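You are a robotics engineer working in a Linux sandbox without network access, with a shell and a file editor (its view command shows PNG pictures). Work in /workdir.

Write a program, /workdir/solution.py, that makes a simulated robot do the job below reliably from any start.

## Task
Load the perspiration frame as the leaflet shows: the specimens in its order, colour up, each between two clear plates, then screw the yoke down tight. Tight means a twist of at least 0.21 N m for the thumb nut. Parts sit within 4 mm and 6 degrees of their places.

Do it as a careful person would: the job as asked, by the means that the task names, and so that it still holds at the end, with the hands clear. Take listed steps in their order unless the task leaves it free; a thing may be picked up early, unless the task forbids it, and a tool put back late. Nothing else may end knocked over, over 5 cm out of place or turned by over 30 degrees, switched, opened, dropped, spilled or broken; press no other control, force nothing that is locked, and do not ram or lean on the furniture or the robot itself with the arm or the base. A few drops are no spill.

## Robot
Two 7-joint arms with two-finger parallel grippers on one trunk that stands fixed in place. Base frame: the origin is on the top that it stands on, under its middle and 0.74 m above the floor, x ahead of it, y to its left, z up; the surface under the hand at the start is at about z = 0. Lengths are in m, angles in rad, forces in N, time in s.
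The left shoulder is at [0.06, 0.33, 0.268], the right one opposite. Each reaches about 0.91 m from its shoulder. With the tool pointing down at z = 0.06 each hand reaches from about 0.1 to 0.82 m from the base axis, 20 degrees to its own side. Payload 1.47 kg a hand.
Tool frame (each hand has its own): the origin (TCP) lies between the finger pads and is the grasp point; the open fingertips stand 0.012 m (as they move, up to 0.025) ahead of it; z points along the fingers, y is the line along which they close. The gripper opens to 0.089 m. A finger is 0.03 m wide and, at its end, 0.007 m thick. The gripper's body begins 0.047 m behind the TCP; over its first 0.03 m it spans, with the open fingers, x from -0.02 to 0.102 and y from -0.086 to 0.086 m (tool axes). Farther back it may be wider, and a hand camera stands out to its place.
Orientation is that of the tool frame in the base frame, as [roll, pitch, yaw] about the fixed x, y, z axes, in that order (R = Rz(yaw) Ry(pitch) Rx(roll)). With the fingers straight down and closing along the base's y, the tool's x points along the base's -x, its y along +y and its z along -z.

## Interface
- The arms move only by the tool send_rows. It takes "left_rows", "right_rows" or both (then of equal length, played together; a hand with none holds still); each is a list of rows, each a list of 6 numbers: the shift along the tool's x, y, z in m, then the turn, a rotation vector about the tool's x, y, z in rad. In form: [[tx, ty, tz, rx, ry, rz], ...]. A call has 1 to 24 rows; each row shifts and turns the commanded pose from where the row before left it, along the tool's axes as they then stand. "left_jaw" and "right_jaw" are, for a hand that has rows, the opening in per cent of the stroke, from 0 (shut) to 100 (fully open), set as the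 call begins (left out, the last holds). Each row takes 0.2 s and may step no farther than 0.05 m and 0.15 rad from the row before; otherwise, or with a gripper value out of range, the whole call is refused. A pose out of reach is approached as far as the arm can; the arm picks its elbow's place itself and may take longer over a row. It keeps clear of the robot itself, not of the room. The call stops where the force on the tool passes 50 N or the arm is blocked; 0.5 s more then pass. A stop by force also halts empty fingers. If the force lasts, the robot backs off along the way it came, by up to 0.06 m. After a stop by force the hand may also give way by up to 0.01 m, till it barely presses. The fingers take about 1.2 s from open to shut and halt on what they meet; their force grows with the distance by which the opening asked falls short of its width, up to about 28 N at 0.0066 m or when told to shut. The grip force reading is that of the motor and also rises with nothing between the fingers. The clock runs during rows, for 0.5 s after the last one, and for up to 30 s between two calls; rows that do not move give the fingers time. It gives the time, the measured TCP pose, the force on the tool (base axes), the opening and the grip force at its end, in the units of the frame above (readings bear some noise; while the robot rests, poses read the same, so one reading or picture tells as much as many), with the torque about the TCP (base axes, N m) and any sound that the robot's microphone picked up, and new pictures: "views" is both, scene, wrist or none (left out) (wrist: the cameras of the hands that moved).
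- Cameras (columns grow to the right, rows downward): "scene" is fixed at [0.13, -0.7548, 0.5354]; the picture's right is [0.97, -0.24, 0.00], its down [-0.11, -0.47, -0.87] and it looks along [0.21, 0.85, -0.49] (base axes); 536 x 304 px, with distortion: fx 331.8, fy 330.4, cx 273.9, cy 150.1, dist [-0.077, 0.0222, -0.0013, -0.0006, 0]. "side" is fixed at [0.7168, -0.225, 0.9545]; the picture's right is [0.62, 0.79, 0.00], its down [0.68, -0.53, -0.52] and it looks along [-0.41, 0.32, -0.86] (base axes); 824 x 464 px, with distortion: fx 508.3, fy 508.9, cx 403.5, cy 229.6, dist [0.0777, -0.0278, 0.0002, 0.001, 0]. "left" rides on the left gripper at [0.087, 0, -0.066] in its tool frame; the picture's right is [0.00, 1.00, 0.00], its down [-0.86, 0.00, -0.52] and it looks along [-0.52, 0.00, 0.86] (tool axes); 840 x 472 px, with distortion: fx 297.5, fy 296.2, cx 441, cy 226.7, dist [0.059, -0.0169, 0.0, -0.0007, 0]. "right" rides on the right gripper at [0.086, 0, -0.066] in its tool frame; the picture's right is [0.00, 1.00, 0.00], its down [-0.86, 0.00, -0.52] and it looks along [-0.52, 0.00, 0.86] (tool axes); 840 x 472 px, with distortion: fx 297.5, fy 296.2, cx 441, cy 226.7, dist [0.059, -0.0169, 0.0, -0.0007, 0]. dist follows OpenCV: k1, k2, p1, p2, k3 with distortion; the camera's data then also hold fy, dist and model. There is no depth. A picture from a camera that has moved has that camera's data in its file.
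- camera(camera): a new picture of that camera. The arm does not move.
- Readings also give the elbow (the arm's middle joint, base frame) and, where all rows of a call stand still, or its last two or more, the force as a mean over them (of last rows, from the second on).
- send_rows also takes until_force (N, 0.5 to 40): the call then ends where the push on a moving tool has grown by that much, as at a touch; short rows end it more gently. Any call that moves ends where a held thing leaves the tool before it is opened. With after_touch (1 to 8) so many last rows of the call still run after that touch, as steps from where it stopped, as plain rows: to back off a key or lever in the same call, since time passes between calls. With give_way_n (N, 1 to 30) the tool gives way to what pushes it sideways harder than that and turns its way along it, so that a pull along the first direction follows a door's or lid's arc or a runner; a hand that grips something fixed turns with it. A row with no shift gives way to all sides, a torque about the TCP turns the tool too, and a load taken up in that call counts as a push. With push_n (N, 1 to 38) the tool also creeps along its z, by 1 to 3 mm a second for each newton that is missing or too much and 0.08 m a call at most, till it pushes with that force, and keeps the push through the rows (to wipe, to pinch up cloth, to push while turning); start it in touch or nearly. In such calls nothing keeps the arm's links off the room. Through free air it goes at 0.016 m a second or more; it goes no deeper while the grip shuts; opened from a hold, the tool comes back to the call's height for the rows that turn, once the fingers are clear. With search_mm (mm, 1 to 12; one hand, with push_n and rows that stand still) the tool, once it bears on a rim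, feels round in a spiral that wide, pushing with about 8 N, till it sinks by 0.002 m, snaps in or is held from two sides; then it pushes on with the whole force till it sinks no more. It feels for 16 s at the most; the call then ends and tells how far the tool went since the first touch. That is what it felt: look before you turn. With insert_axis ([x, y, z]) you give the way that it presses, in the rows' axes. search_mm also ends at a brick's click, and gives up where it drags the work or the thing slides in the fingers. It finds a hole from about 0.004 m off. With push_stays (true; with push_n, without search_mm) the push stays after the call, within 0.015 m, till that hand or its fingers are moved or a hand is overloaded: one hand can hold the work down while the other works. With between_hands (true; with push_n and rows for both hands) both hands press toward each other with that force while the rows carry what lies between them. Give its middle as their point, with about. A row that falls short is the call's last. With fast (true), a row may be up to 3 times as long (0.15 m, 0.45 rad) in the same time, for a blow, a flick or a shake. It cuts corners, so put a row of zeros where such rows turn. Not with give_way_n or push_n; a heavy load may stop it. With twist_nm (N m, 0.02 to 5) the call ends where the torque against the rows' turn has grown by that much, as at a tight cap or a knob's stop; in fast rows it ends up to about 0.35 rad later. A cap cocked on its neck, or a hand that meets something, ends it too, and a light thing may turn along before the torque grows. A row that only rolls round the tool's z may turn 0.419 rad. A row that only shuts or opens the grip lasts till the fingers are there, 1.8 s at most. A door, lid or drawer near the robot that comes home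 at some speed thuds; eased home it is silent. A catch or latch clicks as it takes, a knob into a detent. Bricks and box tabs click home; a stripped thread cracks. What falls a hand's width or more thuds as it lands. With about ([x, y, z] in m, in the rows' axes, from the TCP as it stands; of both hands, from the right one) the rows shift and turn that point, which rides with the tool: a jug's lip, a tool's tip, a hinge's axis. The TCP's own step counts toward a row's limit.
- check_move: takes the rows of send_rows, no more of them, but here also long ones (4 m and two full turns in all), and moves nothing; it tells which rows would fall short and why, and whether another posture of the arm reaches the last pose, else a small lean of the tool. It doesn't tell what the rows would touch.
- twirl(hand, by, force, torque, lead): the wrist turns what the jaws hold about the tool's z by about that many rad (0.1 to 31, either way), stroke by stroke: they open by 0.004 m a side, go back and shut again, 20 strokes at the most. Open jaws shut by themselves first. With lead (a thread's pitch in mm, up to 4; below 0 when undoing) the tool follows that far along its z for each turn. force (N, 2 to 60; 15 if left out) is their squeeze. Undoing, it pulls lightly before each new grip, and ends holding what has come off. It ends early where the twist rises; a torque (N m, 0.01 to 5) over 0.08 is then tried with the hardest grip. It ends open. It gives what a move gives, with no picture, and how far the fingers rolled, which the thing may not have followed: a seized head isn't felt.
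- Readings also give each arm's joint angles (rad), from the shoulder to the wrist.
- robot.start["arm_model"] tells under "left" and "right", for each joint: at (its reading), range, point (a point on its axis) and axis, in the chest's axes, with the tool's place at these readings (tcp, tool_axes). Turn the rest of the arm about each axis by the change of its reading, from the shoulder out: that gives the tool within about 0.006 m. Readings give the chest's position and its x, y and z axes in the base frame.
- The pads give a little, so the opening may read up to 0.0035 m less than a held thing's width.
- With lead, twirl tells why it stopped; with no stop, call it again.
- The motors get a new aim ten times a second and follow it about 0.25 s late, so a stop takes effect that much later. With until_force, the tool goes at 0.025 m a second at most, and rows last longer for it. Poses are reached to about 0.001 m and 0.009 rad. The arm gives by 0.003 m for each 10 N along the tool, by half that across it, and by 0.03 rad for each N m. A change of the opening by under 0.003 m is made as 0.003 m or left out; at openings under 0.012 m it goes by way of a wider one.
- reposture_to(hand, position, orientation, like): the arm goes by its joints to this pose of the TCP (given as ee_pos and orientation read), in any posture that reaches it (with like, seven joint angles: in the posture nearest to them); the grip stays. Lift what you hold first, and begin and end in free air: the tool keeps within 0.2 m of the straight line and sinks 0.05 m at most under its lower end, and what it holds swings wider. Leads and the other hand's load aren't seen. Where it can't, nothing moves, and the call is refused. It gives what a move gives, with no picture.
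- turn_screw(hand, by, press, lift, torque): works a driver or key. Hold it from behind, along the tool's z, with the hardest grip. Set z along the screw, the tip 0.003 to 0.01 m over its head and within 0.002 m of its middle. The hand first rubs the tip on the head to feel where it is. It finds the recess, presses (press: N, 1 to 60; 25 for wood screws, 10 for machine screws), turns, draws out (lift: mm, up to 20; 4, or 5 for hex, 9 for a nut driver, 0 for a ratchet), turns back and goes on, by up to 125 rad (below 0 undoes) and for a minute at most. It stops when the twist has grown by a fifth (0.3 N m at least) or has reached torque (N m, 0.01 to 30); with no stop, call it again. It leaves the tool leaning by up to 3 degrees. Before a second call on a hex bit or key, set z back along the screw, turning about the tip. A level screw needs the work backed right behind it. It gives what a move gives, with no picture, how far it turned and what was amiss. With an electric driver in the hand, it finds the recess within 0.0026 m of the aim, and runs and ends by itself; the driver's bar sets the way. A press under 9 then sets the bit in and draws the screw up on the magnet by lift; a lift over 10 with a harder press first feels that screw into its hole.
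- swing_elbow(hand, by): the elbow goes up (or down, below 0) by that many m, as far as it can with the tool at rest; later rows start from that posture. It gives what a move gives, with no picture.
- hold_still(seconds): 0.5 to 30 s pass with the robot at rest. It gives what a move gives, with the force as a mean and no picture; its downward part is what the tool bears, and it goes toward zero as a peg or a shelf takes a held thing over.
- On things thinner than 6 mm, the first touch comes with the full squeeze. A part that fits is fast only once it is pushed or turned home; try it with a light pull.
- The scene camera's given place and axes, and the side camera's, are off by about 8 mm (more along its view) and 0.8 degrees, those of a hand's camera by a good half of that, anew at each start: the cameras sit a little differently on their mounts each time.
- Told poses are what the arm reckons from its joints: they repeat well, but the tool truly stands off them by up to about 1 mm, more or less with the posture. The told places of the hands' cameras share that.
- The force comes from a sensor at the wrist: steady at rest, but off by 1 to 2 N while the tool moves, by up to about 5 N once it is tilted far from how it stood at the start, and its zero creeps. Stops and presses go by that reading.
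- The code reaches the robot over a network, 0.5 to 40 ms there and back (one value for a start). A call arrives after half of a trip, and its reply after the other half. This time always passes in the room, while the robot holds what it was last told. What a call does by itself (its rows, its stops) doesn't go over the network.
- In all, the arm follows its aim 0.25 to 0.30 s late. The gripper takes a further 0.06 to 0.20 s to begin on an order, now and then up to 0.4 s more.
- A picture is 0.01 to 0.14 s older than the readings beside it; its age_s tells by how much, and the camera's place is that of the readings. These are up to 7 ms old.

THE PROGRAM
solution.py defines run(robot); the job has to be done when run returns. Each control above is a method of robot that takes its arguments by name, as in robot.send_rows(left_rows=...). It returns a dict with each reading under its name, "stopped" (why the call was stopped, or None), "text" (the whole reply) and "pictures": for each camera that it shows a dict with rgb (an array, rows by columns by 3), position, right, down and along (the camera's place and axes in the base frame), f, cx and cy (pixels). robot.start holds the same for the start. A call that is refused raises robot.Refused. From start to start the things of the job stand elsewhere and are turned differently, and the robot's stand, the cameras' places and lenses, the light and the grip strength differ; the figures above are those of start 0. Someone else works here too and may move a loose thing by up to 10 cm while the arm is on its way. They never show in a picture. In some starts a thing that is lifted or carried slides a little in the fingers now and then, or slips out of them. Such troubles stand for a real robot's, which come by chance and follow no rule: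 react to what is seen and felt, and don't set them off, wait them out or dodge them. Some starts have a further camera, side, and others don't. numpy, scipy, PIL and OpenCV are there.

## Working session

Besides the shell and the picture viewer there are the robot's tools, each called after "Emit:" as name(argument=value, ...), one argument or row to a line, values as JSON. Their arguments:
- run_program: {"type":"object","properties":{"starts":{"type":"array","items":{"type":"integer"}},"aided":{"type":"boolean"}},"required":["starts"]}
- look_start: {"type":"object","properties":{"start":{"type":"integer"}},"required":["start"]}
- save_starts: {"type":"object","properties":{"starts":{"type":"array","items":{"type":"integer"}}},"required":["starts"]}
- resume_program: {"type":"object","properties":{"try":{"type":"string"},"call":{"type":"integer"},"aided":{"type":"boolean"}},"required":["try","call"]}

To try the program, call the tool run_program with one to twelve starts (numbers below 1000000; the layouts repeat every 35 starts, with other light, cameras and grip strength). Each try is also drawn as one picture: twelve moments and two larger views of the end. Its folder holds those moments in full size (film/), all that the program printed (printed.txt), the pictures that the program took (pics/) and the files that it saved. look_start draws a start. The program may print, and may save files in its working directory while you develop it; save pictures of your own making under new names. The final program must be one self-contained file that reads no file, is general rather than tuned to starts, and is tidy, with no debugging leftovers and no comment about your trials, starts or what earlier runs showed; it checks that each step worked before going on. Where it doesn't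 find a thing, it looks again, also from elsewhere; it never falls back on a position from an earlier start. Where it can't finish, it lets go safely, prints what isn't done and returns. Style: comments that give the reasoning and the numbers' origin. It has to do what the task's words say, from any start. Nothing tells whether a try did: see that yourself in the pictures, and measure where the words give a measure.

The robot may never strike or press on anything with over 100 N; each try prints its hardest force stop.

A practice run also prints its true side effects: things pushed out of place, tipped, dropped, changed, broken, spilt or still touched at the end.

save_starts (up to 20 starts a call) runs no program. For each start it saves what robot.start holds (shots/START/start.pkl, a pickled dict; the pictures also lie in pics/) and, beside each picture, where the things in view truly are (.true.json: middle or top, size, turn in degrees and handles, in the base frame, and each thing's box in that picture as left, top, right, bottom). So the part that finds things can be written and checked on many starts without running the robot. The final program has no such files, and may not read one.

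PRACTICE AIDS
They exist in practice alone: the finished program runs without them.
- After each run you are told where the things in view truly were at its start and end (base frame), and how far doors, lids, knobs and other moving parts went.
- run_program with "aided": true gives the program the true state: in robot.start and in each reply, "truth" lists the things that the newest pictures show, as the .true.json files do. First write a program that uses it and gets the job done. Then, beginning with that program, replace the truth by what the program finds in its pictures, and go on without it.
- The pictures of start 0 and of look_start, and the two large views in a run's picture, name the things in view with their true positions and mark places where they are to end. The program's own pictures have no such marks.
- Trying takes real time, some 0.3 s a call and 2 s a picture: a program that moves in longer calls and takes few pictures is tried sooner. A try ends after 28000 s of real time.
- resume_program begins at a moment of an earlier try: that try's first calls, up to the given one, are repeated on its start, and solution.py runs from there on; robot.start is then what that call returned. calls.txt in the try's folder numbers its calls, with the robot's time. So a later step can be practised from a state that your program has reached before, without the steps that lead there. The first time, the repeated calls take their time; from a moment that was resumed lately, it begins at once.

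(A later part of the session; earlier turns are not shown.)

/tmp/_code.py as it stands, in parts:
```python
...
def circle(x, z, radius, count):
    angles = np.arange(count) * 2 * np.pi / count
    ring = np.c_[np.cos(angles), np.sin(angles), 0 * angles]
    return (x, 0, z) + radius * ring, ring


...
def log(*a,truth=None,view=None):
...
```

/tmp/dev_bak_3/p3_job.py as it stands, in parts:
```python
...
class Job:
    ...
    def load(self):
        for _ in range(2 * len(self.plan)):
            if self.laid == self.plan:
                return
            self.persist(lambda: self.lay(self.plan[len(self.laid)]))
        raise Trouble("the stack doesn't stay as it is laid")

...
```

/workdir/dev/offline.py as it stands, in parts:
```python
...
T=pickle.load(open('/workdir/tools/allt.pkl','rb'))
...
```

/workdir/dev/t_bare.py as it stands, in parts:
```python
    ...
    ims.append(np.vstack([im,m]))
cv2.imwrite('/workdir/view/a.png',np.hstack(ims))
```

```bash
cd /workdir; ls runs | tail -15; cat tools/lg.sh; cat dev/hook.py; cat dev/main_dev.py; cat dev/main_final.py; cat dev/build.sh
```

```text
033_start24
033_start6
034_start37
034_start38
034_start39
034_start45
034_start50
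034_start56
034_start57
034_start59
034_start61
034_start63
034_start64
034_start67
035_start26
#!/bin/sh
# lg.sh run from to
awk -v a=${2:-0} -v b=${3:-99999} '{s=$0; sub(/^ *\[/,"",s); n=s+0; if (n>=a && n<=b) print}' /workdir/runs/$1/log.txt | grep -v -E "cand|    z " | sed 's/np.float64//g' | cut -c1-${W:-175}

# ---- development logging
import pickle, time, builtins
def say(*a):
    with open('log.txt','a') as f: builtins.print(*a,file=f)
class Spy:
    def __init__(s, robot):
        s.r=robot; s.start=robot.start; s.Refused=robot.Refused; s.log=[]; s.tag=''; s.n=0; s.troubles=0; s.inject=None; s.trace=open('trace.txt','w'); s.count={}; s.truth=robot.start.get('truth'); s.state={}
        s.note(robot.start)
        global SPY; SPY=s
    def note(s,rep):
        if rep.get('truth'): s.truth=rep['truth']
        s.state.update({k:v for k,v in rep.items() if k not in('pictures','arm_model','text','truth')})
        for cam,p in rep.get('pictures',{}).items():
            k=s.count[cam]=s.count.get(cam,-1)+1
            s.log.append(dict({a:b for a,b in p.items() if a!='rgb'},cam=cam,k=k,n=s.n,tag=s.tag,state=dict(s.state),truth=rep.get('truth')))
    def __getattr__(s,name):
        def f(**k):
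            s.n+=1
            if name=='camera':
                import sys; f=sys._getframe(2); s.tag=f.f_code.co_name
            rep=s.inject(s,name,k) if s.inject else None
            try:
                if rep is None: rep=getattr(s.r,name)(**k)
            except s.Refused as e: s.n-=1; say('  [%d] NOTE REFUSED'%s.n,name,e,np.round(k.get('like',[]),2)); raise
            s.note(rep)
            h=k.get('hand') or ('left' if 'left_rows' in k else 'right' if 'right_rows' in k else None)
            if h and name!='check_move': builtins.print(s.n,name[:4],h[0],len(k.get(h+'_rows',[])),{a:b for a,b in k.items() if 'rows' not in a and a not in('hand','position','orientation','like')},'t%.1f'%rep['t'],(1000*np.array(rep[h+'_ee_pos'])).round(1),np.array(rep[h+'_ft_force']),'gap %.1f'%(1000*rep[h+'_finger_gap']),np.array(rep[h+'_joint angles']),(rep['stopped'] or '')[:40],file=s.trace,flush=True)
            if rep['stopped'] and 'as much as was asked' not in rep['stopped']: say('  [%d] %s stopped: %s'%(s.n,name,rep['stopped'].split(';')[0]))
            elif rep['stopped'] and VERBOSE: h='left' if 'left_rows' in k else 'right'; say('  [%d] touch z=%.1f'%(s.n,1000*rep[h+'_ee_pos'][2]),rep[h+'_ft_force'],rep[h+'_torque'],rep['stopped'][:22])
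            if name=='reposture_to' and np.abs(np.subtract(k['like'],rep[k['hand']+'_joint angles'])).max()>0.05: say('  [%d] reposture'%s.n,k['hand'],np.round(k['like'],2),rep[k['hand']+'_joint angles'])
            if name=='check_move' and 'short' in rep['text']: say('  [%d] check:'%s.n,rep['text'].split('(row')[-1][:75])
            for l in rep['text'].split('\n'):
                if any(w in l.split(':')[0] for w in('sound','hear','micro')): say('  [%d]'%s.n,l)
            return rep
        return f
    def save(s): pickle.dump(s.log,open('log.pkl','wb'))

np.set_printoptions(precision=2,suppress=True,linewidth=200)
SPY=None; VERBOSE=False
NM={'frame':'frame base','clear plate':'acrylic plate','pressure plate':'pressure plate','yoke':'yoke bar','thumb nut':'thumb nut'}
def six(p): return np.r_[p[:3,3]*1000,np.degrees(rotation_vector(p[:3,:3]))].round(1)
def log(*a,truth=None,view=None):
    x=[]
    if truth and SPY and SPY.truth:
        k,p=truth; c=[t for t in SPY.truth if t['name']==NM.get(k.name,'webbing specimen')]
        if c:
            t=min(c,key=lambda t:np.linalg.norm(np.array(t['centre'])-p[:3,3])); d=apply(inverse(p),t['centre'])*1000
            x=['| true',d[:2].round(1),'foot %.1f'%(t['foot_top_z'][0]*1000-p[2,3]*1000),'yaw %.1f'%np.degrees(wrap(2*(np.radians(t['yaw'])-heading(p)))/2),'tilt',t['tilt']]
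    say('[%d]'%(SPY.n if SPY else 0),*a,*x)

STATES={}
def dump(job):
    st={k:v for k,v in SPY.start.items() if k not in('truth','text')}
    st['pictures']={c:{k:v for k,v in p.items() if k!='rgb'} for c,p in st['pictures'].items()}
    STATES[SPY.n]=dict(start=st,wanted={k.name:v for k,v in job.wanted.items()},parts=[(p.kind.name,p.pose,p.score,p.fallen,p.overturned) for p in job.parts],laid=[k.name for k in job.laid],plan=[k.name for k in job.plan],loads=[a.load and a.load.name for a in job.pilot.arms],
        attrs=copy.deepcopy({k:v for k,v in vars(job).items() if isinstance(v,(float,int,np.ndarray)) or k=='nuts'}),leaflet=job.pilot.leaflet,readings=dict(SPY.state),
        arms=[(a.mount,a.calibrated,a.cast,a.shade,a.grip,a.span) for a in job.pilot.arms],truth=SPY.truth)
    if job.bare and 'bare' not in STATES: STATES['bare']=[c.cell_contents for c in job.bare.__closure__ if isinstance(c.cell_contents,np.ndarray)][0].astype(np.float16)
    pickle.dump(STATES,open('states.pkl','wb'))
def restore(robot,S):
    K={k.name:k for k in KIT}; now=dict(robot.start); spy=Spy(robot); spy.start=S['start']; job=Job(spy)
    job.pilot.arms[0].readings.update(S['readings']); job.pilot.arms[0].readings.update(now)
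    spy.state.update(S['readings'])
    job.wanted={K[k]:v for k,v in S['wanted'].items()}; job.parts=[Part(K[k],*r) for k,*r in S['parts']]
    job.laid=[K[k] for k in S['laid']]; job.plan=[K[k] for k in S['plan']]
    room=S['bare'].astype(float)
    job.bare=lambda p: room[tuple(np.rint((p[:2]-(0.4,0))/.005+170).astype(int).clip(0,340)[::-1])]
    for a,l in zip(job.pilot.arms,S['loads']): a.load=K.get(l); a.target=a.pose
    vars(job).update(S['attrs']); job.pilot.set_room(S['leaflet'])
    for a,r in zip(job.pilot.arms,S['arms']): a.mount,a.calibrated,a.cast,a.shade,a.grip,a.span=r
    return spy,job
def drive(robot,job,work=None):
    t=time.time()
    try: (work or job.work)(); print('DONE')
    except (Trouble,robot.Refused) as e: print('TROUBLE',e); dump(job)
    finally: robot.save(); print('real',round(time.time()-t))
    job.withdraw()

def run(robot):
    robot=Spy(robot); drive(robot,Job(robot))


def run(robot):
    job = Job(robot)
    try:
        job.work()
    except (Trouble, robot.Refused) as error:
        print(f"Stopped: {error}. Not done: {job.left_undone()}.")
    job.withdraw()
cd /workdir/dev; cat p1_core.py p2a_view.py p2b_find.py p2c_fit.py p2d_fallen.py p3_job.py hook.py ${1:-main_dev.py} > ../solution.py; python3 ../tools/lint.py; python3 -m py_compile ../solution.py
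```

```bash
cd /workdir; grep -n "twirl\|on stud\|NOTE" runs/034_start45/trace.txt | cut -c1-190 | tail -40
```

```text
(no output)
```

```bash
cd /workdir; grep "twirl\|on stud\|NOTE" runs/034_start45/log.txt | cut -c1-170 | tail -32 | head -20; grep "twir" runs/034_start45/trace.txt | cut -c1-200 | tail -8; echo; grep "twirl" runs/034_start38/log.txt | cut -c1-170 | tail -14
```

```text
[1810]   on stud 1.0 h -0.1 [-0.4 -1.1 -0.8] | true [0.8 0.8] foot -0.5 yaw 21.3 tilt 0
[1813]   twirl -0.0625 0.32 False 3.002 2 217.4
[1818]   on stud 1.0 h -0.2 [ 0.1 -2.  -0.9] | true [-1.1 -0. ] foot -0.4 yaw -49.3 tilt 0
  [1821] twirl stopped: the twist at the wrist rose to the torque asked for
[1821]   twirl 0.0625 0.32 True 2.775 5 219.3
[1827]   on stud 1.0 h -0.5 [-0.1 -0.9 -1.2] | true [-0.4  0.3] foot -0.1 yaw 21.3 tilt 0
  [1830] twirl stopped: the twist at the wrist rose to the torque asked for
[1830]   twirl -0.0625 0.32 True 1.012 2 218.4
[1835]   on stud 1.0 h -0.1 [ 0.1 -2.1 -0.8] | true [-1.1  0.1] foot -0.5 yaw -50.3 tilt 0
  [1838] twirl stopped: the twist at the wrist rose to the torque asked for
[1838]   twirl 0.0625 0.32 True 2.758 5 222.0
[1844]   on stud 1.0 h -0.3 [-0.3 -0.9 -1. ] | true [-0.3  0.4] foot -0.3 yaw 21.3 tilt 0
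[1847]   twirl -0.0625 0.32 False 3.002 2 221.4
[1853]   on stud 1.0 h 0.1 [-0.5 -1.  -0.6] | true [-0.1  0.5] foot -0.7 yaw 20.3 tilt 0
[1856]   twirl -0.0625 0.32 False 3.002 2 224.4
[1861]   on stud 1.0 h -0.1 [ 0.1 -2.  -0.8] | true [-1.1 -0. ] foot -0.5 yaw -50.3 tilt 0
[1864]   twirl 0.0625 0.32 False 3.002 4 225.0
[1870]   on stud 1.0 h -0.2 [-0.3 -1.3 -0.9] | true [-0.2  0.7] foot -0.4 yaw 20.3 tilt 0
[1873]   twirl -0.0625 0.32 False 3.002 2 227.4
[1878]   on stud 1.0 h -0.0 [-0.2 -2.4 -0.7] | true [-0.8  0.4] foot -0.6 yaw -50.3 tilt 0
1864 twir r 0 {'by': 3.0, 'lead': 1.25, 'torque': 0.32} t5233.3 [ 391.1 -142.1  108. ] [ 1.8 -1.1 -0.5] gap 45.4 [ 0.29 -0.1   0.23  2.53  0.02  0.71  1.07] 
1873 twir r 0 {'by': 3.0, 'lead': 1.25, 'torque': 0.32} t5257.3 [ 513.6 -167.5  108.3] [ 2.  -1.  -0.4] gap 44.6 [ 0.34  0.2   0.    2.16 -0.    0.78  0.39] 
1881 twir r 0 {'by': 3.0, 'lead': 1.25, 'torque': 0.32} t5294.4 [ 392.2 -142.6  107.4] [ 2.  -1.2 -0.5] gap 45.4 [ 0.33 -0.1   0.19  2.53  0.02  0.7   1.07] 
1890 twir r 0 {'by': 3.0, 'lead': 1.25, 'torque': 0.32} t5318.9 [ 514.2 -167.6  108.5] [ 2.  -1.  -0.2] gap 44.6 [ 0.35  0.2  -0.01  2.16 -0.    0.78  0.38] 
1898 twir r 0 {'by': 3.0, 'lead': 1.25, 'torque': 0.32} t5355.8 [ 390.8 -141.6  107.2] [ 1.9 -1.2 -0.3] gap 45.4 [ 0.34 -0.1   0.18  2.53  0.03  0.71  1.07] 
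1907 twir r 0 {'by': 3.0, 'lead': 1.25, 'torque': 0.32} t5380.2 [ 514.  -167.4  107.9] [ 2.1 -1.1 -0.3] gap 44.6 [ 0.35  0.2  -0.01  2.16 -0.01  0.78  0.39] 
1915 twir r 0 {'by': 3.0, 'lead': 1.25, 'torque': 0.32} t5409.3 [ 391.8 -142.2  106.7] [ 1.8 -1.2 -0.2] gap 45.4 [ 0.34 -0.09  0.17  2.53  0.03  0.71  1.08] 
1924 twir r 0 {'by': 3.0, 'lead': 1.25, 'torque': 0.32} t5433.6 [ 513.  -168.1  107.8] [ 1.9 -1.2 -0.3] gap 44.6 [ 0.35  0.2  -0.01  2.17 -0.    0.78  0.39] 

[595]   twirl -0.0625 0.32 False 3.002 2 20.8
[604]   twirl -0.0625 0.32 False 3.002 2 23.8
[613]   twirl -0.0625 0.32 False 3.002 2 26.8
[622]   twirl -0.0625 0.32 False 3.002 2 29.8
[631]   twirl -0.0625 0.32 False 3.002 2 32.8
[645]   twirl 0.0625 0.32 False 3.002 2 34.2
[658]   twirl -0.0625 0.32 False 3.002 2 35.8
[672]   twirl 0.0625 0.32 False 3.002 2 37.2
[685]   twirl -0.0625 0.32 False 3.002 2 38.8
[699]   twirl 0.0625 0.32 False 3.002 2 40.2
  [712] twirl stopped: the twist at the wrist rose to the torque asked for
[712]   twirl -0.0625 0.32 True 0.297 2 39.1
  [726] twirl stopped: the twist at the wrist rose to the torque asked for
[726]   twirl 0.0625 0.32 True 0.017 2 40.2
```

```bash
cd /workdir; W=170 tools/lg.sh 034_start39 | tail -12; echo; W=170 tools/lg.sh 034_start67 | grep -v "check:\|calib\| IK\|size\|low" | tail -42
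```

```text
[35]   calib 0.9318181818181818 [ 526.9 -112.2   -7.3    0.1   -0.4  103.9]
[38]   calib 0.9318181818181818 [ 522.  -107.3   -8.6   -0.1   -1.2  103.7]
[41]   calib 0.9318181818181818 [ 521.5 -108.3   -8.     0.1   -0.6  104. ]
[41] calibrated left 0.5082099124828283 [ 2.4  1.1 -7.6 -0.2  0.2  0.2] [ 523.9 -110.6    0.     0.     0.   103.7]
[44]   size clear plate 0.85 [ 1.6  2.7 -0.3  0.1 -0.2 -0. ] | true [-0.6 -0.7] foot 0.3 yaw 0.3 tilt 0
[46]   size clear plate 0.85 [-0.3  0.1  0.1  0.  -0.2  0.1] | true [-0.3 -0.8] foot -0.1 yaw 0.2 tilt 0
[48]   low False [-0.2 -0.3  0.7  0.1  0.1  0.1]
[53]   aim 0.9 [-0.1 -0.4 -0.   0.  -0.1  0.2] 0.9 [-0.1 -0.4 -0.1  0.1 -0.2  0.2] | true [ 1.  -0.7] foot -0.9 yaw -0.1 tilt 0
[53]   frame 1.0 [-0.1  0.1 -0.  -0. ] | true [-0.5 -1.1] foot 0.0 yaw 0.3 tilt 0
[80]   lowered [-0.2  0.2  1.6 -0.1 -0.1 -0.2]
[83]   laid | true [-0.3 -0.2] foot 0.0 yaw 0.3 tilt 0
[83] LAY red specimen

[1640]   reposture left [ 2.05 -0.88 -0.57  2.62 -0.44  1.33  1.84] inf 0.0
  [1642] reposture left [ 2.05 -0.88 -0.57  2.62 -0.44  1.33  1.84] [1.944, -0.829, -0.494, 2.628, -0.372, 1.297, 1.761]
[1648]   reposture left [ 2.05 -0.87 -0.57  2.62 -0.44  1.33  0.84] inf 0.0
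  [1650] reposture left [ 2.05 -0.87 -0.57  2.62 -0.44  1.33  0.84] [2.119, -0.904, -0.614, 2.616, -0.483, 1.356, 0.88]
[1662]   reposture left [ 2.09 -0.89 -0.59  2.62 -0.46  1.34  0.86] inf 0.0
  [1664] reposture left [ 2.09 -0.89 -0.59  2.62 -0.46  1.34  0.86] [2.03, -0.862, -0.553, 2.623, -0.426, 1.323, 0.82]
[1670]   reposture left [ 1.36 -0.72 -0.02  2.65 -0.02  1.22  0.41] inf 0.0
[1678]   reposture left [ 0.62 -0.88  0.57  2.62  0.44  1.33  0.46] inf 0.0
[1686]   reposture left [ 0.62 -0.88  0.57  2.62  0.44  1.33  0.96] inf 0.0
[1694]   reposture left [ 0.62 -0.88  0.57  2.62  0.44  1.33  1.46] inf 0.0
[1707]   on stud 1.0 h 2.9 [ 0.5 -1.5 -0. ] | true [-1.1  0.3] foot 0.5 yaw -86.7 tilt 0
[1710]   twirl 0.0625 0.05 False 6.423 7 27.5
[1718]   reposture left [ 1.38  0.22 -0.04  1.85  0.01  1.07  1.28] inf 0.0
[1726]   reposture left [ 0.63  0.29  0.78  1.85 -0.24  1.1   1.45] inf 0.3
[1734]   reposture left [ 2.05 -0.87 -0.57  2.62 -0.44  1.33  1.34] inf 0.0
  [1737] reposture left [ 1.38 -0.85 -0.03  2.63 -0.03  1.31  1.12] [1.326, -0.848, 0.005, 2.625, 0.005, 1.312, 1.089]
  [1738] reposture left [ 2.05 -0.87 -0.57  2.62 -0.44  1.33  1.34] [1.963, -0.833, -0.508, 2.627, -0.379, 1.3, 1.274]
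[1744]   reposture left [ 2.05 -0.87 -0.57  2.62 -0.44  1.33  1.84] inf 0.0
  [1746] reposture left [ 2.05 -0.87 -0.57  2.62 -0.44  1.33  1.84] [1.939, -0.826, -0.489, 2.63, -0.368, 1.292, 1.763]
[1752]   reposture left [ 2.05 -0.87 -0.57  2.62 -0.44  1.33  0.84] inf 0.0
  [1754] reposture left [ 2.05 -0.87 -0.57  2.62 -0.44  1.33  0.84] [2.11, -0.902, -0.613, 2.618, -0.478, 1.351, 0.876]
[1766]   reposture left [ 2.08 -0.89 -0.59  2.62 -0.46  1.34  0.86] inf 0.0
[1773]   reposture left [ 1.36 -0.72 -0.02  2.65 -0.01  1.22  0.41] inf 0.0
[1781]   reposture left [ 0.62 -0.87  0.57  2.62  0.44  1.33  0.46] inf 0.0
[1789]   reposture left [ 0.62 -0.87  0.57  2.62  0.44  1.33  0.96] inf 0.0
[1798]   on stud 1.0 h 1.7 [ 0.3 -1.5  0.1] | true [-0.9  0.3] foot 0.7 yaw 86.3 tilt 0
[1801]   twirl 0.0625 0.05 False 3.735 2 31.2
[1809]   reposture left [ 1.18 -0.72 -0.    2.65 -0.    1.22  2.38] inf 0.0
  [1815] reposture left [ 1.18 -0.72 -0.    1.9  -0.    1.22  2.38] [1.101, -0.726, 0.031, 1.901, 0.054, 1.218, 2.346]
  [1816] reposture left [ 1.18 -0.72 -0.    2.65 -0.    1.22  2.38] [1.108, -0.728, 0.058, 2.649, 0.038, 1.215, 2.342]
[1819]   on stud 0.28 h 8.7 [-2.3 -0.3  2. ] | true [1.4 0.2] foot -8.3 yaw -33.1 tilt 180
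[1819]   NOTE a nut isn't found on its stud
[1822]   frame 1.0 [ 0.2 -0.7  0.4 -0.2] | true [ 0.6 -0.7] foot -0.1 yaw 0.2 tilt 0
[1825]   on stud 0.28 h 8.5 [-1.8 -0.2  1.4] | true [1.3 0.2] foot -8.1 yaw -32.9 tilt 180
[1825]   NOTE a nut isn't found on its stud
[1828]   frame 1.0 [0.2 0.1 0.1 0.1] | true [ 0.4 -0.8] foot -0.2 yaw 0.1 tilt 0
[1831]   on stud 0.28 h 9.2 [-2.4 -0.   2. ] | true [1.9 0.3] foot -8.8 yaw -32.9 tilt 180
[1831]   NOTE a nut isn't found on its stud
[1834]   frame 1.0 [ 0.1 -0.2 -0.4  0.1] | true [ 0.3 -0.5] foot 0.2 yaw 0.1 tilt 0
[1837]   on stud 0.25 h 8.9 [-1.8 -0.1  2.2] | true [1.6 0.4] foot -8.5 yaw -33.0 tilt 180
[1837]   NOTE a nut isn't found on its stud
  [1842] reposture left [-1.01  0.18  0.01  1.67  0.    1.29  2.2 ] [-0.963, 0.175, -0.037, 1.676, 0.005, 1.288, 2.192]
```

```bash
cd /workdir; python3 - <<'E'
import pickle,glob,numpy as np
out={}
for f in sorted(glob.glob('runs/0[123]*/log.pkl')):
    try: L=pickle.load(open(f,'rb'))
    except Exception as e: continue
    s=int(f.split('start')[1].split('/')[0])
    for side in('left','right'):
        v=[e['state'][side+'_finger_force'] for e in L if e['tag']=='over_frame' and e['cam']==side]
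        if len(v)>2: out.setdefault(s,{})[side[0]]=round(float(np.median(v)),1)
print(out)
E
W=150 tools/lg.sh 034_start67 | grep "DROP\|RECOVER\|nut " | head -20; python3 - <<'E'
import pickle,numpy as np
np.set_printoptions(precision=3,suppress=True)
S=pickle.load(open('/workdir/runs/034_start39/states.pkl','rb'))
k=max(k for k in S if k!='bare'); s=S[k]
for p in s['parts']: print(p[0],p[1][:3,3],np.degrees(np.arctan2(-p[1][0,1],p[1][1,1])).round(), np.hypot(p[1][0,3]-.06,p[1][1,3]-.33).round(3), np.hypot(p[1][0,3]-.06,p[1][1,3]+.33).round(3))
E
```

```text
{1: {'l': 21.7, 'r': 21.9}, 2: {'l': 21.6}, 3: {'r': 21.7}, 5: {'l': 21.9}, 6: {'l': 23.2}, 7: {'l': 27.3, 'r': 27.3}, 4: {'r': 21.2, 'l': 20.8}, 10: {'r': 25.6, 'l': 25.1}, 15: {'l': 27.4}, 20: {'r': 26.6}, 21: {'l': 21.7, 'r': 21.8}, 22: {'l': 18.3, 'r': 18.6}, 24: {'r': 17.8}, 26: {'r': 27.3}, 28: {'l': 20.3, 'r': 20.4}, 29: {'r': 27.0}, 37: {'l': 21.6}, 38: {'r': 27.4}, 45: {'l': 20.6, 'r': 20.2}, 50: {'r': 27.4}, 56: {'r': 19.6}, 57: {'l': 27.4, 'r': 27.1}, 59: {'l': 27.4}, 63: {'r': 27.4}, 64: {'r': 27.1}, 67: {'l': 27.2}}
[181]   RECOVER red specimen 2.95 [-159.8 -118.3    3.3] [0. 0.] | true [-0.2  0. ] foot 0.4 yaw 0.0 tilt 0
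[195]   DROPPED red specimen [ 368.2 -190.7  140.7  -54.   171.5   -0.3]
[207]   RECOVER red specimen 2.94 [-130.6  -75.2   -0.5] [-0. -0.] | true [ 0.3 -0.6] foot 0.1 yaw -0.1 tilt 0
[254]   DROPPED clear plate [ 445.1  193.6  140.2 -178.6  -20.6   -0.1]
[266]   RECOVER clear plate 2.72 [ -20.4 -456.2   11.3] [ 1. -0.] | true [ 0.3 -0.6] foot 1.4 yaw -0.1 tilt 0
[501]   DROPPED clear plate [ 146.    74.7  229.4 -170.1   58.5   -0.9]
[520]   RECOVER clear plate 2.75 [ 196.6 -214.    11.6] [ 0. -1.] | true [-0.1  0.3] foot 1.0 yaw -0.1 tilt 0
[626]   RECOVER specimen is off
[753]   RECOVER pressure plate 2.75 [-127.2 -310.8   11.4] [-0.  1.] | true [-0.4  0.2] foot 0.3 yaw -0.2 tilt 0
[855]   size thumb nut 0.92 [-2.   0.8 -2.2 -0.2  0.3  0. ] | true [-0.  -0.3] foot 2.2 yaw 35.0 tilt 0
[857]   size thumb nut 0.82 [-0.5 -0.6  0.4 -0.3  0.3  0. ] | true [0.5 0.3] foot -0.4 yaw 35.0 tilt 0
[861]   NOTE the thumb nut has slipped out of the fingers
[861]   DROPPED thumb nut [ 468.7 -260.3  140.2  -69.   166.1    0.1]
[872]   RECOVER thumb nut 2.84 [-228.3  -50.3   -1.9] [-1.  0.] | true [-0.5 -0.5] foot 0.1 yaw -62.8 tilt 0
[875]   size thumb nut 0.9 [-0.1  0.2 -0.4  0.1 -0.4  0. ] | true [-0.3 -0.7] foot 0.5 yaw -62.8 tilt 0
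[877]   size thumb nut 1.0 [ 0.2  0.1  0.   0.1 -0.4 -0. ] | true [-0.4 -0.8] foot -0.0 yaw -62.8 tilt 0
[896]   size thumb nut 0.98 [ 0.4 -0.2 -0.3 -0.   0.5  0. ] | true [0.  0.8] foot 0.3 yaw -63.0 tilt 0
[898]   size thumb nut 1.0 [ 0.1  0.2 -0.1 -0.1  0.4  0. ] | true [-0.1  0.7] foot 0.1 yaw -63.0 tilt 0
[1021]   size thumb nut 0.95 [-0.5  0.5 -0.4  0.   0.5 -0. ] | true [0.3 0.6] foot 0.4 yaw -62.4 tilt 0
[1023]   size thumb nut 0.98 [ 0.   0.  -0.1 -0.1  0.5  0. ] | true [0.2 0.5] foot 0.1 yaw -62.4 tilt 0
yoke [0.538 0.05  0.   ] 19.0 0.554 0.611
clear plate [0.268 0.134 0.012] 90.0 0.286 0.509
thumb nut [0.631 0.129 0.   ] -0.0 0.605 0.733
pressure plate [0.351 0.136 0.012] 94.0 0.35 0.549
clear plate [ 0.205 -0.158  0.012] 109.0 0.509 0.225
clear plate [ 0.371 -0.101  0.012] 109.0 0.531 0.386
blue specimen [ 0.688 -0.135  0.012] 109.0 0.781 0.658
clear plate [0.182 0.134 0.012] 90.0 0.231 0.48
red specimen [ 0.833 -0.087  0.012] 109.0 0.878 0.81
thumb nut [0.726 0.039 0.   ] -0.0 0.726 0.761
green specimen [ 0.761 -0.11   0.012] 105.0 0.827 0.735
red specimen [ 0.804 -0.08   0.012] 105.0 0.849 0.785
yellow specimen [ 0.869 -0.058  0.012] 105.0 0.897 0.854
thumb nut [ 0.244 -0.44   0.   ] -0.0 0.792 0.214
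```

```bash
cd /workdir; cat dev/t_state.py; grep -n "def bare_room" -A32 dev/p2*.py | cut -d- -f3- ; grep -n "class Part" -A34 dev/p2*.py | cut -d- -f3-; ls shots | wc -l; cat dev/t_sim.py
```

```text
"""Offline: a job restored from a run's dump, on the kinematic sim."""
import sys; sys.path.insert(0,'/workdir/dev')
from t_sim import *
import t_sim
def state(run,key=None):
    A=pickle.load(open(f'/workdir/runs/{run}/states.pkl','rb')); keys=[k for k in A if k!='bare']; key=keys[-1] if key is None else key
    S=dict(A[key],bare=A['bare'])
    r=Sim.__new__(Sim); r.start=S['start']; r.rd=dict(S['start']); r.arms={c:Arm(r,r.rd,c) for c in('left','right')}; r.rd.update(S['readings'])
    r.n=key; r.troubles=0; r.truth=S['truth']; r.held={}
    g['SPY']=r; job=Job(r); K={k.name:k for k in KIT}
    job.pilot.arms[0].readings.update(S['readings'])
    job.wanted={K[k]:v for k,v in S['wanted'].items()}; job.parts=[Part(K[k],*x) for k,*x in S['parts']]
    job.laid=[K[k] for k in S['laid']]; job.plan=[K[k] for k in S['plan']]
    room=S['bare'].astype(float); job.bare=lambda p: room[tuple(np.rint((p[:2]-(0.4,0))/.005+170).astype(int).clip(0,340)[::-1])]
    for a,l in zip(job.pilot.arms,S['loads']): a.load=K.get(l); a.target=a.pose
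    vars(job).update(S['attrs']); job.pilot.set_room(S['leaflet'])
    for a,x in zip(job.pilot.arms,S['arms']): a.mount,a.calibrated,a.cast,a.shade,a.grip,a.span=x
    g['say']=lambda *a: print(' '.join(map(str,a))[:170])
    print(run,key,keys[-8:]); return job
dev/p2b_find.py:184:def bare_room(views):
    """A function that tells how far the top is bare all round a place, by most of the views."""
    cell, steps = 0.005, np.arange(-170, 171) * 0.005
    layers = []
    for view in views:
        colours, free = view.patch(flat_pose(0.4, 0, 0, 0), steps, steps)
        odd = (np.abs(hue(colours)) > 0.1) | (np.abs(colours.mean(-1) - view.arm.shade) > 0.38)
        layers.append(np.ma.array(odd, mask=~free))
    bare = np.ma.stack(layers).mean(0).filled(1) < 0.6
    room = cell * cv2.distanceTransform(bare.astype(np.uint8), cv2.DIST_L2, 5)

    def at(place):
        column, row = np.rint((place[:2] - (0.4, 0)) / cell + 170).astype(int).clip(0, 340)
        return room[row, column]
    return at


def find_leaflet(views):
    """Its foot edge is the one line on the top that is as long as the leaflet is wide, with
    paper behind it and bare top before it and past both ends. Only what lies on the top
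    looks alike from all views, so their median is searched. Returns its pose, or None."""
    cell, middle = 0.005, (0.4, 0.0)
    steps = np.arange(-170, 171) * cell
    layers = []
    for view in views:
        colours, free = view.patch(flat_pose(*middle, 0, 0), steps, steps)
        light = colours.mean(-1) - top_colour([v for v in views if v.arm is view.arm]).mean()
        layers.append(np.ma.array(np.clip(light / 0.5, 0, 1), mask=~free))
    paper = np.ma.median(np.ma.stack(layers), axis=0).filled(0.5).astype(np.float32)
    half, best = round(LEAFLET_WIDTH / 2 / cell), (0.3, None)
    for degrees in np.arange(-120, 121, 2):
        spin = cv2.getRotationMatrix2D((170, 170), degrees, 1)
        turned = cv2.warpAffine(paper, spin, paper.shape, borderValue=0.5)
dev/p2b_find.py:23:class Part:
    kind: Kind
    pose: np.ndarray
    score: float = 0.0
    fallen: bool = False        # then it may lie at any height, and tilted
    overturned: bool = False    # a specimen with its colour down

    @property
    def look(self):
        return BACK if self.overturned else self.kind

    @property
    def place(self):
        return self.pose[:3, 3]

    @property
    def box(self):
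        top = BOSS_TOP if self.kind is PRESSURE_PLATE else self.kind.thickness
        return apply(self.pose, corners(self.kind.length + 0.004, self.kind.width + 0.004,
                                        0, top + 0.002))

    def covers(self, points, margin=0.0):
        within = np.abs(apply(inverse(self.pose), points))[..., :2]
        return (within < np.array([self.kind.length, self.kind.width]) / 2 + margin).all(-1)


CELL = 0.0025      # of a plan view: about two pixels, seen from the height of the survey


def outline_scores(field, free, sizes):
    """For each size of rectangle and each cell of a plan view: how much of the outline shows
    as an edge that rises inward, at the best of the turns tried, and that turn."""
    side = len(field)
    middle = ((side - 1) / 2, (side - 1) / 2)
    field = cv2.GaussianBlur(field, (0, 0), 0.7)
35
"""Kinematics-only run of the whole job on the true layouts."""
import sys,time; sys.path.insert(0,'/workdir/dev')
from offline import *
g=load_code(['p1_core.py','p2a_view.py','p2b_find.py','p2c_fit.py','p2d_fallen.py','p3_job.py','hook.py']); globals().update({k:v for k,v in g.items() if k[0]!='_'})
LINES=[]
g['say']=lambda *a: LINES.append(' '.join(map(str,a))); g['dump']=lambda j:None
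class Sim:
    Refused=type('Refused',(Exception,),{})
    def __init__(s,n):
        s.start=pickle.load(open(f'/workdir/shots/{n}/start.pkl','rb')); s.rd=dict(s.start); s.arms={c:Arm(s,s.rd,c) for c in('left','right')}; s.n=0; s.troubles=0; s.truth=None; s.held={}; s.worst={}; s.swings=0
    def put(s,c,q):
        t=s.arms[c].forward(q)[2]; s.rd[c+'_joint angles']=list(q); s.rd[c+'_ee_pos']=t[:3,3]; s.rd[c+'_orientation']=Rotation.from_matrix(t[:3,:3]).as_euler('xyz')
    def reply(s): s.n+=1; return dict({k:v for k,v in s.rd.items() if k.startswith(('left_','right_'))},stopped=None,text='',**{'fingers rolled':3.,'strokes':1})
    def send_rows(s,**k):
        c='left' if 'left_rows' in k else 'right'; a=s.arms[c]; q=a.joints; p=a.forward(q)[2]
        if c+'_jaw' in k: s.rd[c+'_finger_gap']=max(k[c+'_jaw']/100*STROKE,s.held.get(c,0))
        for r in k[c+'_rows']:
            p=p@nudge(np.array(r)); q1=a.solve(p,q)
            if q1 is not None: q1=a.solve(p,q1)
            if q1 is None or a.slack(q1)<0: break
            q=q1
        s.put(c,q); return s.reply()
    def check_move(s,**k): return dict(text='ok')
    def reposture_to(s,hand,like,**k): s.put(hand,np.array(like)); return s.reply()
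def simulate(n,verbose=False):
    LINES.clear(); r=Sim(n); g['SPY']=r; job=Job(r); P=job.pilot; t0=time.time()
    leaf=flat_pose(*{4:(.65,.17),20:(.54,-.25),21:(.56,.21),24:(.55,-.2),7:(.56,.05),32:(.55,-.2)}.get(n,(.56,.1)),0,np.pi/2*(n==4))
    tt=T[n]; tt=list(tt.values()) if isinstance(tt,dict) else tt; sp=list(SPECIMENS)
    for x in tt:
        c,yaw=x['centre'],np.radians(x['yaw'])
        k={'frame base':FRAME,'acrylic plate':PLATE,'pressure plate':PRESSURE_PLATE,'yoke bar':YOKE,'thumb nut':NUT}.get(x['name']) or (sp.pop() if x['name']=='webbing specimen' else None)
        if k is FRAME: job.frame=flat_pose(*c[:2],0,yaw)
        elif k: job.parts.append(Part(k,flat_pose(*c[:2],k.rest,yaw)))
        elif x['name']=='leaflet':
            y=min((yaw+np.pi/2,yaw-np.pi/2),key=lambda y:-direction(y)@(np.array(c[:2])-(.3,0))); leaf=flat_pose(*(np.array(c[:2])-.095*direction(y)),0,y)
    job.wanted[FRAME]=0; job.bare=lambda p:0.2 if apply(inverse(leaf),p)[0]<-.08 and p[0]>.12 and abs(p[1])<.6 else 0
    job.look=lambda arm:None; job.look_around(.4,.27); P.set_room(leaf)
    job.plan=[k for s in SPECIMENS for k in(PLATE,s)]+[PLATE,PRESSURE_PLATE,YOKE]
    stats=[]
    def mark(tag,arm):
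        q=arm.joints; l,h=arm.balls(q,arm.gap); o=np.vstack(P.other(arm).balls(P.other(arm).joints,STROKE))
        stats.append((tag,arm.side[0],arm.polar(arm.pose[:3,3])[0],q,arm.slack(q),abs(np.sin(q[1])*np.sin(q[2])),P.own_clearance(arm,l,h,o),P.room_clearance(l,h)))
    def calibrate(arm):
        bearing=arm.polar(job.frame[:3,3])[1]; sweep=np.copysign(1,wrap(heading(arm.pose)-bearing)); ok=0
        for turn,z,lean,back in((1.3,.27,-.3,0),(2.5,.21,-.38,0),(3.8,.23,-.1,.07),(5.,.25,-.2,.03)):
            yaws=bearing+sweep*turn+np.array([0,.4,-.4,.8,-.8]); eyes=[np.r_[job.frame[:2,3]-back*direction(y),z] for y in yaws]
            try: job.go(arm,[[arm.with_eye_at(*w,lean)] for w in zip(eyes,yaws)],STROKE); ok+=1
            except NoWay: pass
        if ok<4: LINES.append(f'NOTE calib {arm.side} {ok}')
        arm.calibrated=True
    job.calibrate=calibrate; job.size_up=lambda *a:True; job.measure_load=lambda v:None; job.check_frame=lambda *a:True; job.inspect=lambda a:None
    pick0,let0=job.pick,job.let_go
    def pick(arm,part,hold):
        r.held[arm.side]=part.kind.width; ok=pick0(arm,part,hold); return ok
    job.pick=pick
    gap0=Arm.set_gap
    def set_gap(a,gap):
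        if gap>r.held.get(a.side,0)>0: r.held[a.side]=0
        mark('grip',a); return gap0(a,gap)
    for a in P.arms: a.set_gap=set_gap.__get__(a)
    job.ease_down=lambda arm,seat,rims: (P.run(arm,[job.frame@seat@inverse(arm.grip)]),True)[1]
    def draw_near(part):
        a=min(P.arms,key=lambda a:job.strain(a,part.place)); LINES.append(f'NOTE far {part.kind.name} {a.polar(part.place)[0]:.2f}')
        if a.polar(part.place)[0]<.68: raise Missing('unreachable '+str(part.place))
        part.pose=shifted(part.pose,*(a.around(.68,a.polar(part.place)[1])-part.place[:2]))
    job.draw_near=draw_near
    def find_fallen(kind,place,hints=()):
        list(job.views_of(job.handiest(place),place)); p=Part(kind,hints[0] if hints else flat_pose(*place[:2],0,0),fallen=True); job.parts.insert(0,p); return p
    job.find_fallen=find_fallen; g['hide_leaflet']=lambda *a:None; job.find_frame=lambda:None
    def start_nut(x):
        arm=job.fetch(NUT); seat=job.over_frame(arm,x); P.run(arm,[shifted(job.frame@seat@inverse(arm.grip),z=-LEAD_IN)]); job.let_go(arm,NUT); job.nuts[x]=0; job.wanted[NUT]-=1
    job.start_nut=start_nut; g['measure']=lambda v,k,p,*a:(p,1.)
    def screw_down():
        for z in(0,38):
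            for x in job.nuts:
                job.nuts[x]=z; arm,_=job.grip_nut(x); mark('nut',arm)
                if arm.follow(arm.joints,[arm.pose@nudge((0,0,0,0,0,t)) for t in(1.,2.)]) is None and arm.follow(arm.joints,[arm.pose@nudge((0,0,0,0,0,-t)) for t in(1.,2.)]) is None: LINES.append('NOTE no roll')
                P.run(arm,[shifted(arm.pose,z=.025)])
        job.tight=True
    job.screw_down=screw_down
    import builtins; g['print']=lambda *a:None
    try: job.work(); res='DONE'; job.withdraw()
    except Trouble as e: res='FAIL %s'%e
    w=lambda i,f:f(stats,key=lambda s:s[i])[i] if stats else 0
    print(n,res,'repost',sum('reposture' in l for l in LINES),'flipped',sum(abs(s[3][4])>1.8 for s in stats),'arms',''.join(s[1] for s in stats[1:26:2]),'slack %.2f swung %.2f own %.3f room %.3f'%(w(4,min),w(5,max),w(6,min),w(7,min)),'%.0fs'%(time.time()-t0),[l.split('NOTE')[1][:50] for l in LINES if 'NOTE' in l][:6],flush=True)
    if verbose:
        print('\n'.join(l[:150] for l in LINES if ' low ' not in l and 'laid' not in l))
        for s in stats: print(s[0],s[1],'r %.2f'%s[2],s[3],'%.2f %.2f %.3f %.3f'%s[4:])
    return job
if __name__=='__main__':
    for n in sys.argv[1:]:
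        if n!='-v': simulate(int(n),'-v' in sys.argv)
```

```bash
cd /workdir; cat > dev/t_lay.py <<'E'
import sys; sys.path.insert(0,'/workdir/dev')
from offline import *
import cv2
ims=[]
for n in map(int,sys.argv[1:]):
    im=np.full((420,330,3),255,np.uint8); P=lambda p:(int(40+p[0]*330),int(210-p[1]*330))
    for s in(.33,-.33):
        for r in(.066,.225): cv2.circle(im,P((.06,s)),int(r*330),(170,170,170),1)
    tt=T[n]; tt=list(tt.values()) if isinstance(tt,dict) else tt
    for x in tt:
        c=np.array(x['centre'][:2]); a=np.radians(x['yaw']); R=np.array([[np.cos(a),-np.sin(a)],[np.sin(a),np.cos(a)]]); l,w=x['size'][:2]
        pts=np.array([P(c+R@(i*l/2,j*w/2)) for i,j in((1,1),(1,-1),(-1,-1),(-1,1))])
        cv2.polylines(im,[pts],True,(0,0,255) if x['name']=='frame base' else (0,0,0),2 if x['name']=='frame base' else 1)
    cv2.putText(im,str(n),(5,20),0,.7,(0,0,0),2); ims.append(im)
while len(ims)%4: ims.append(ims[0]*0)
cv2.imwrite('/workdir/view/a.png',np.vstack([np.hstack(ims[i:i+4]) for i in range(0,len(ims),4)]))
print({x['name'] for x in tt})
E
python3 dev/t_lay.py 26 29 21 24 15 3 28 32
```

```text
{'plate rest', 'frame base', 'thumb nut', 'acrylic plate', 'pressure plate', 'webbing specimen', 'yoke bar'}
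```

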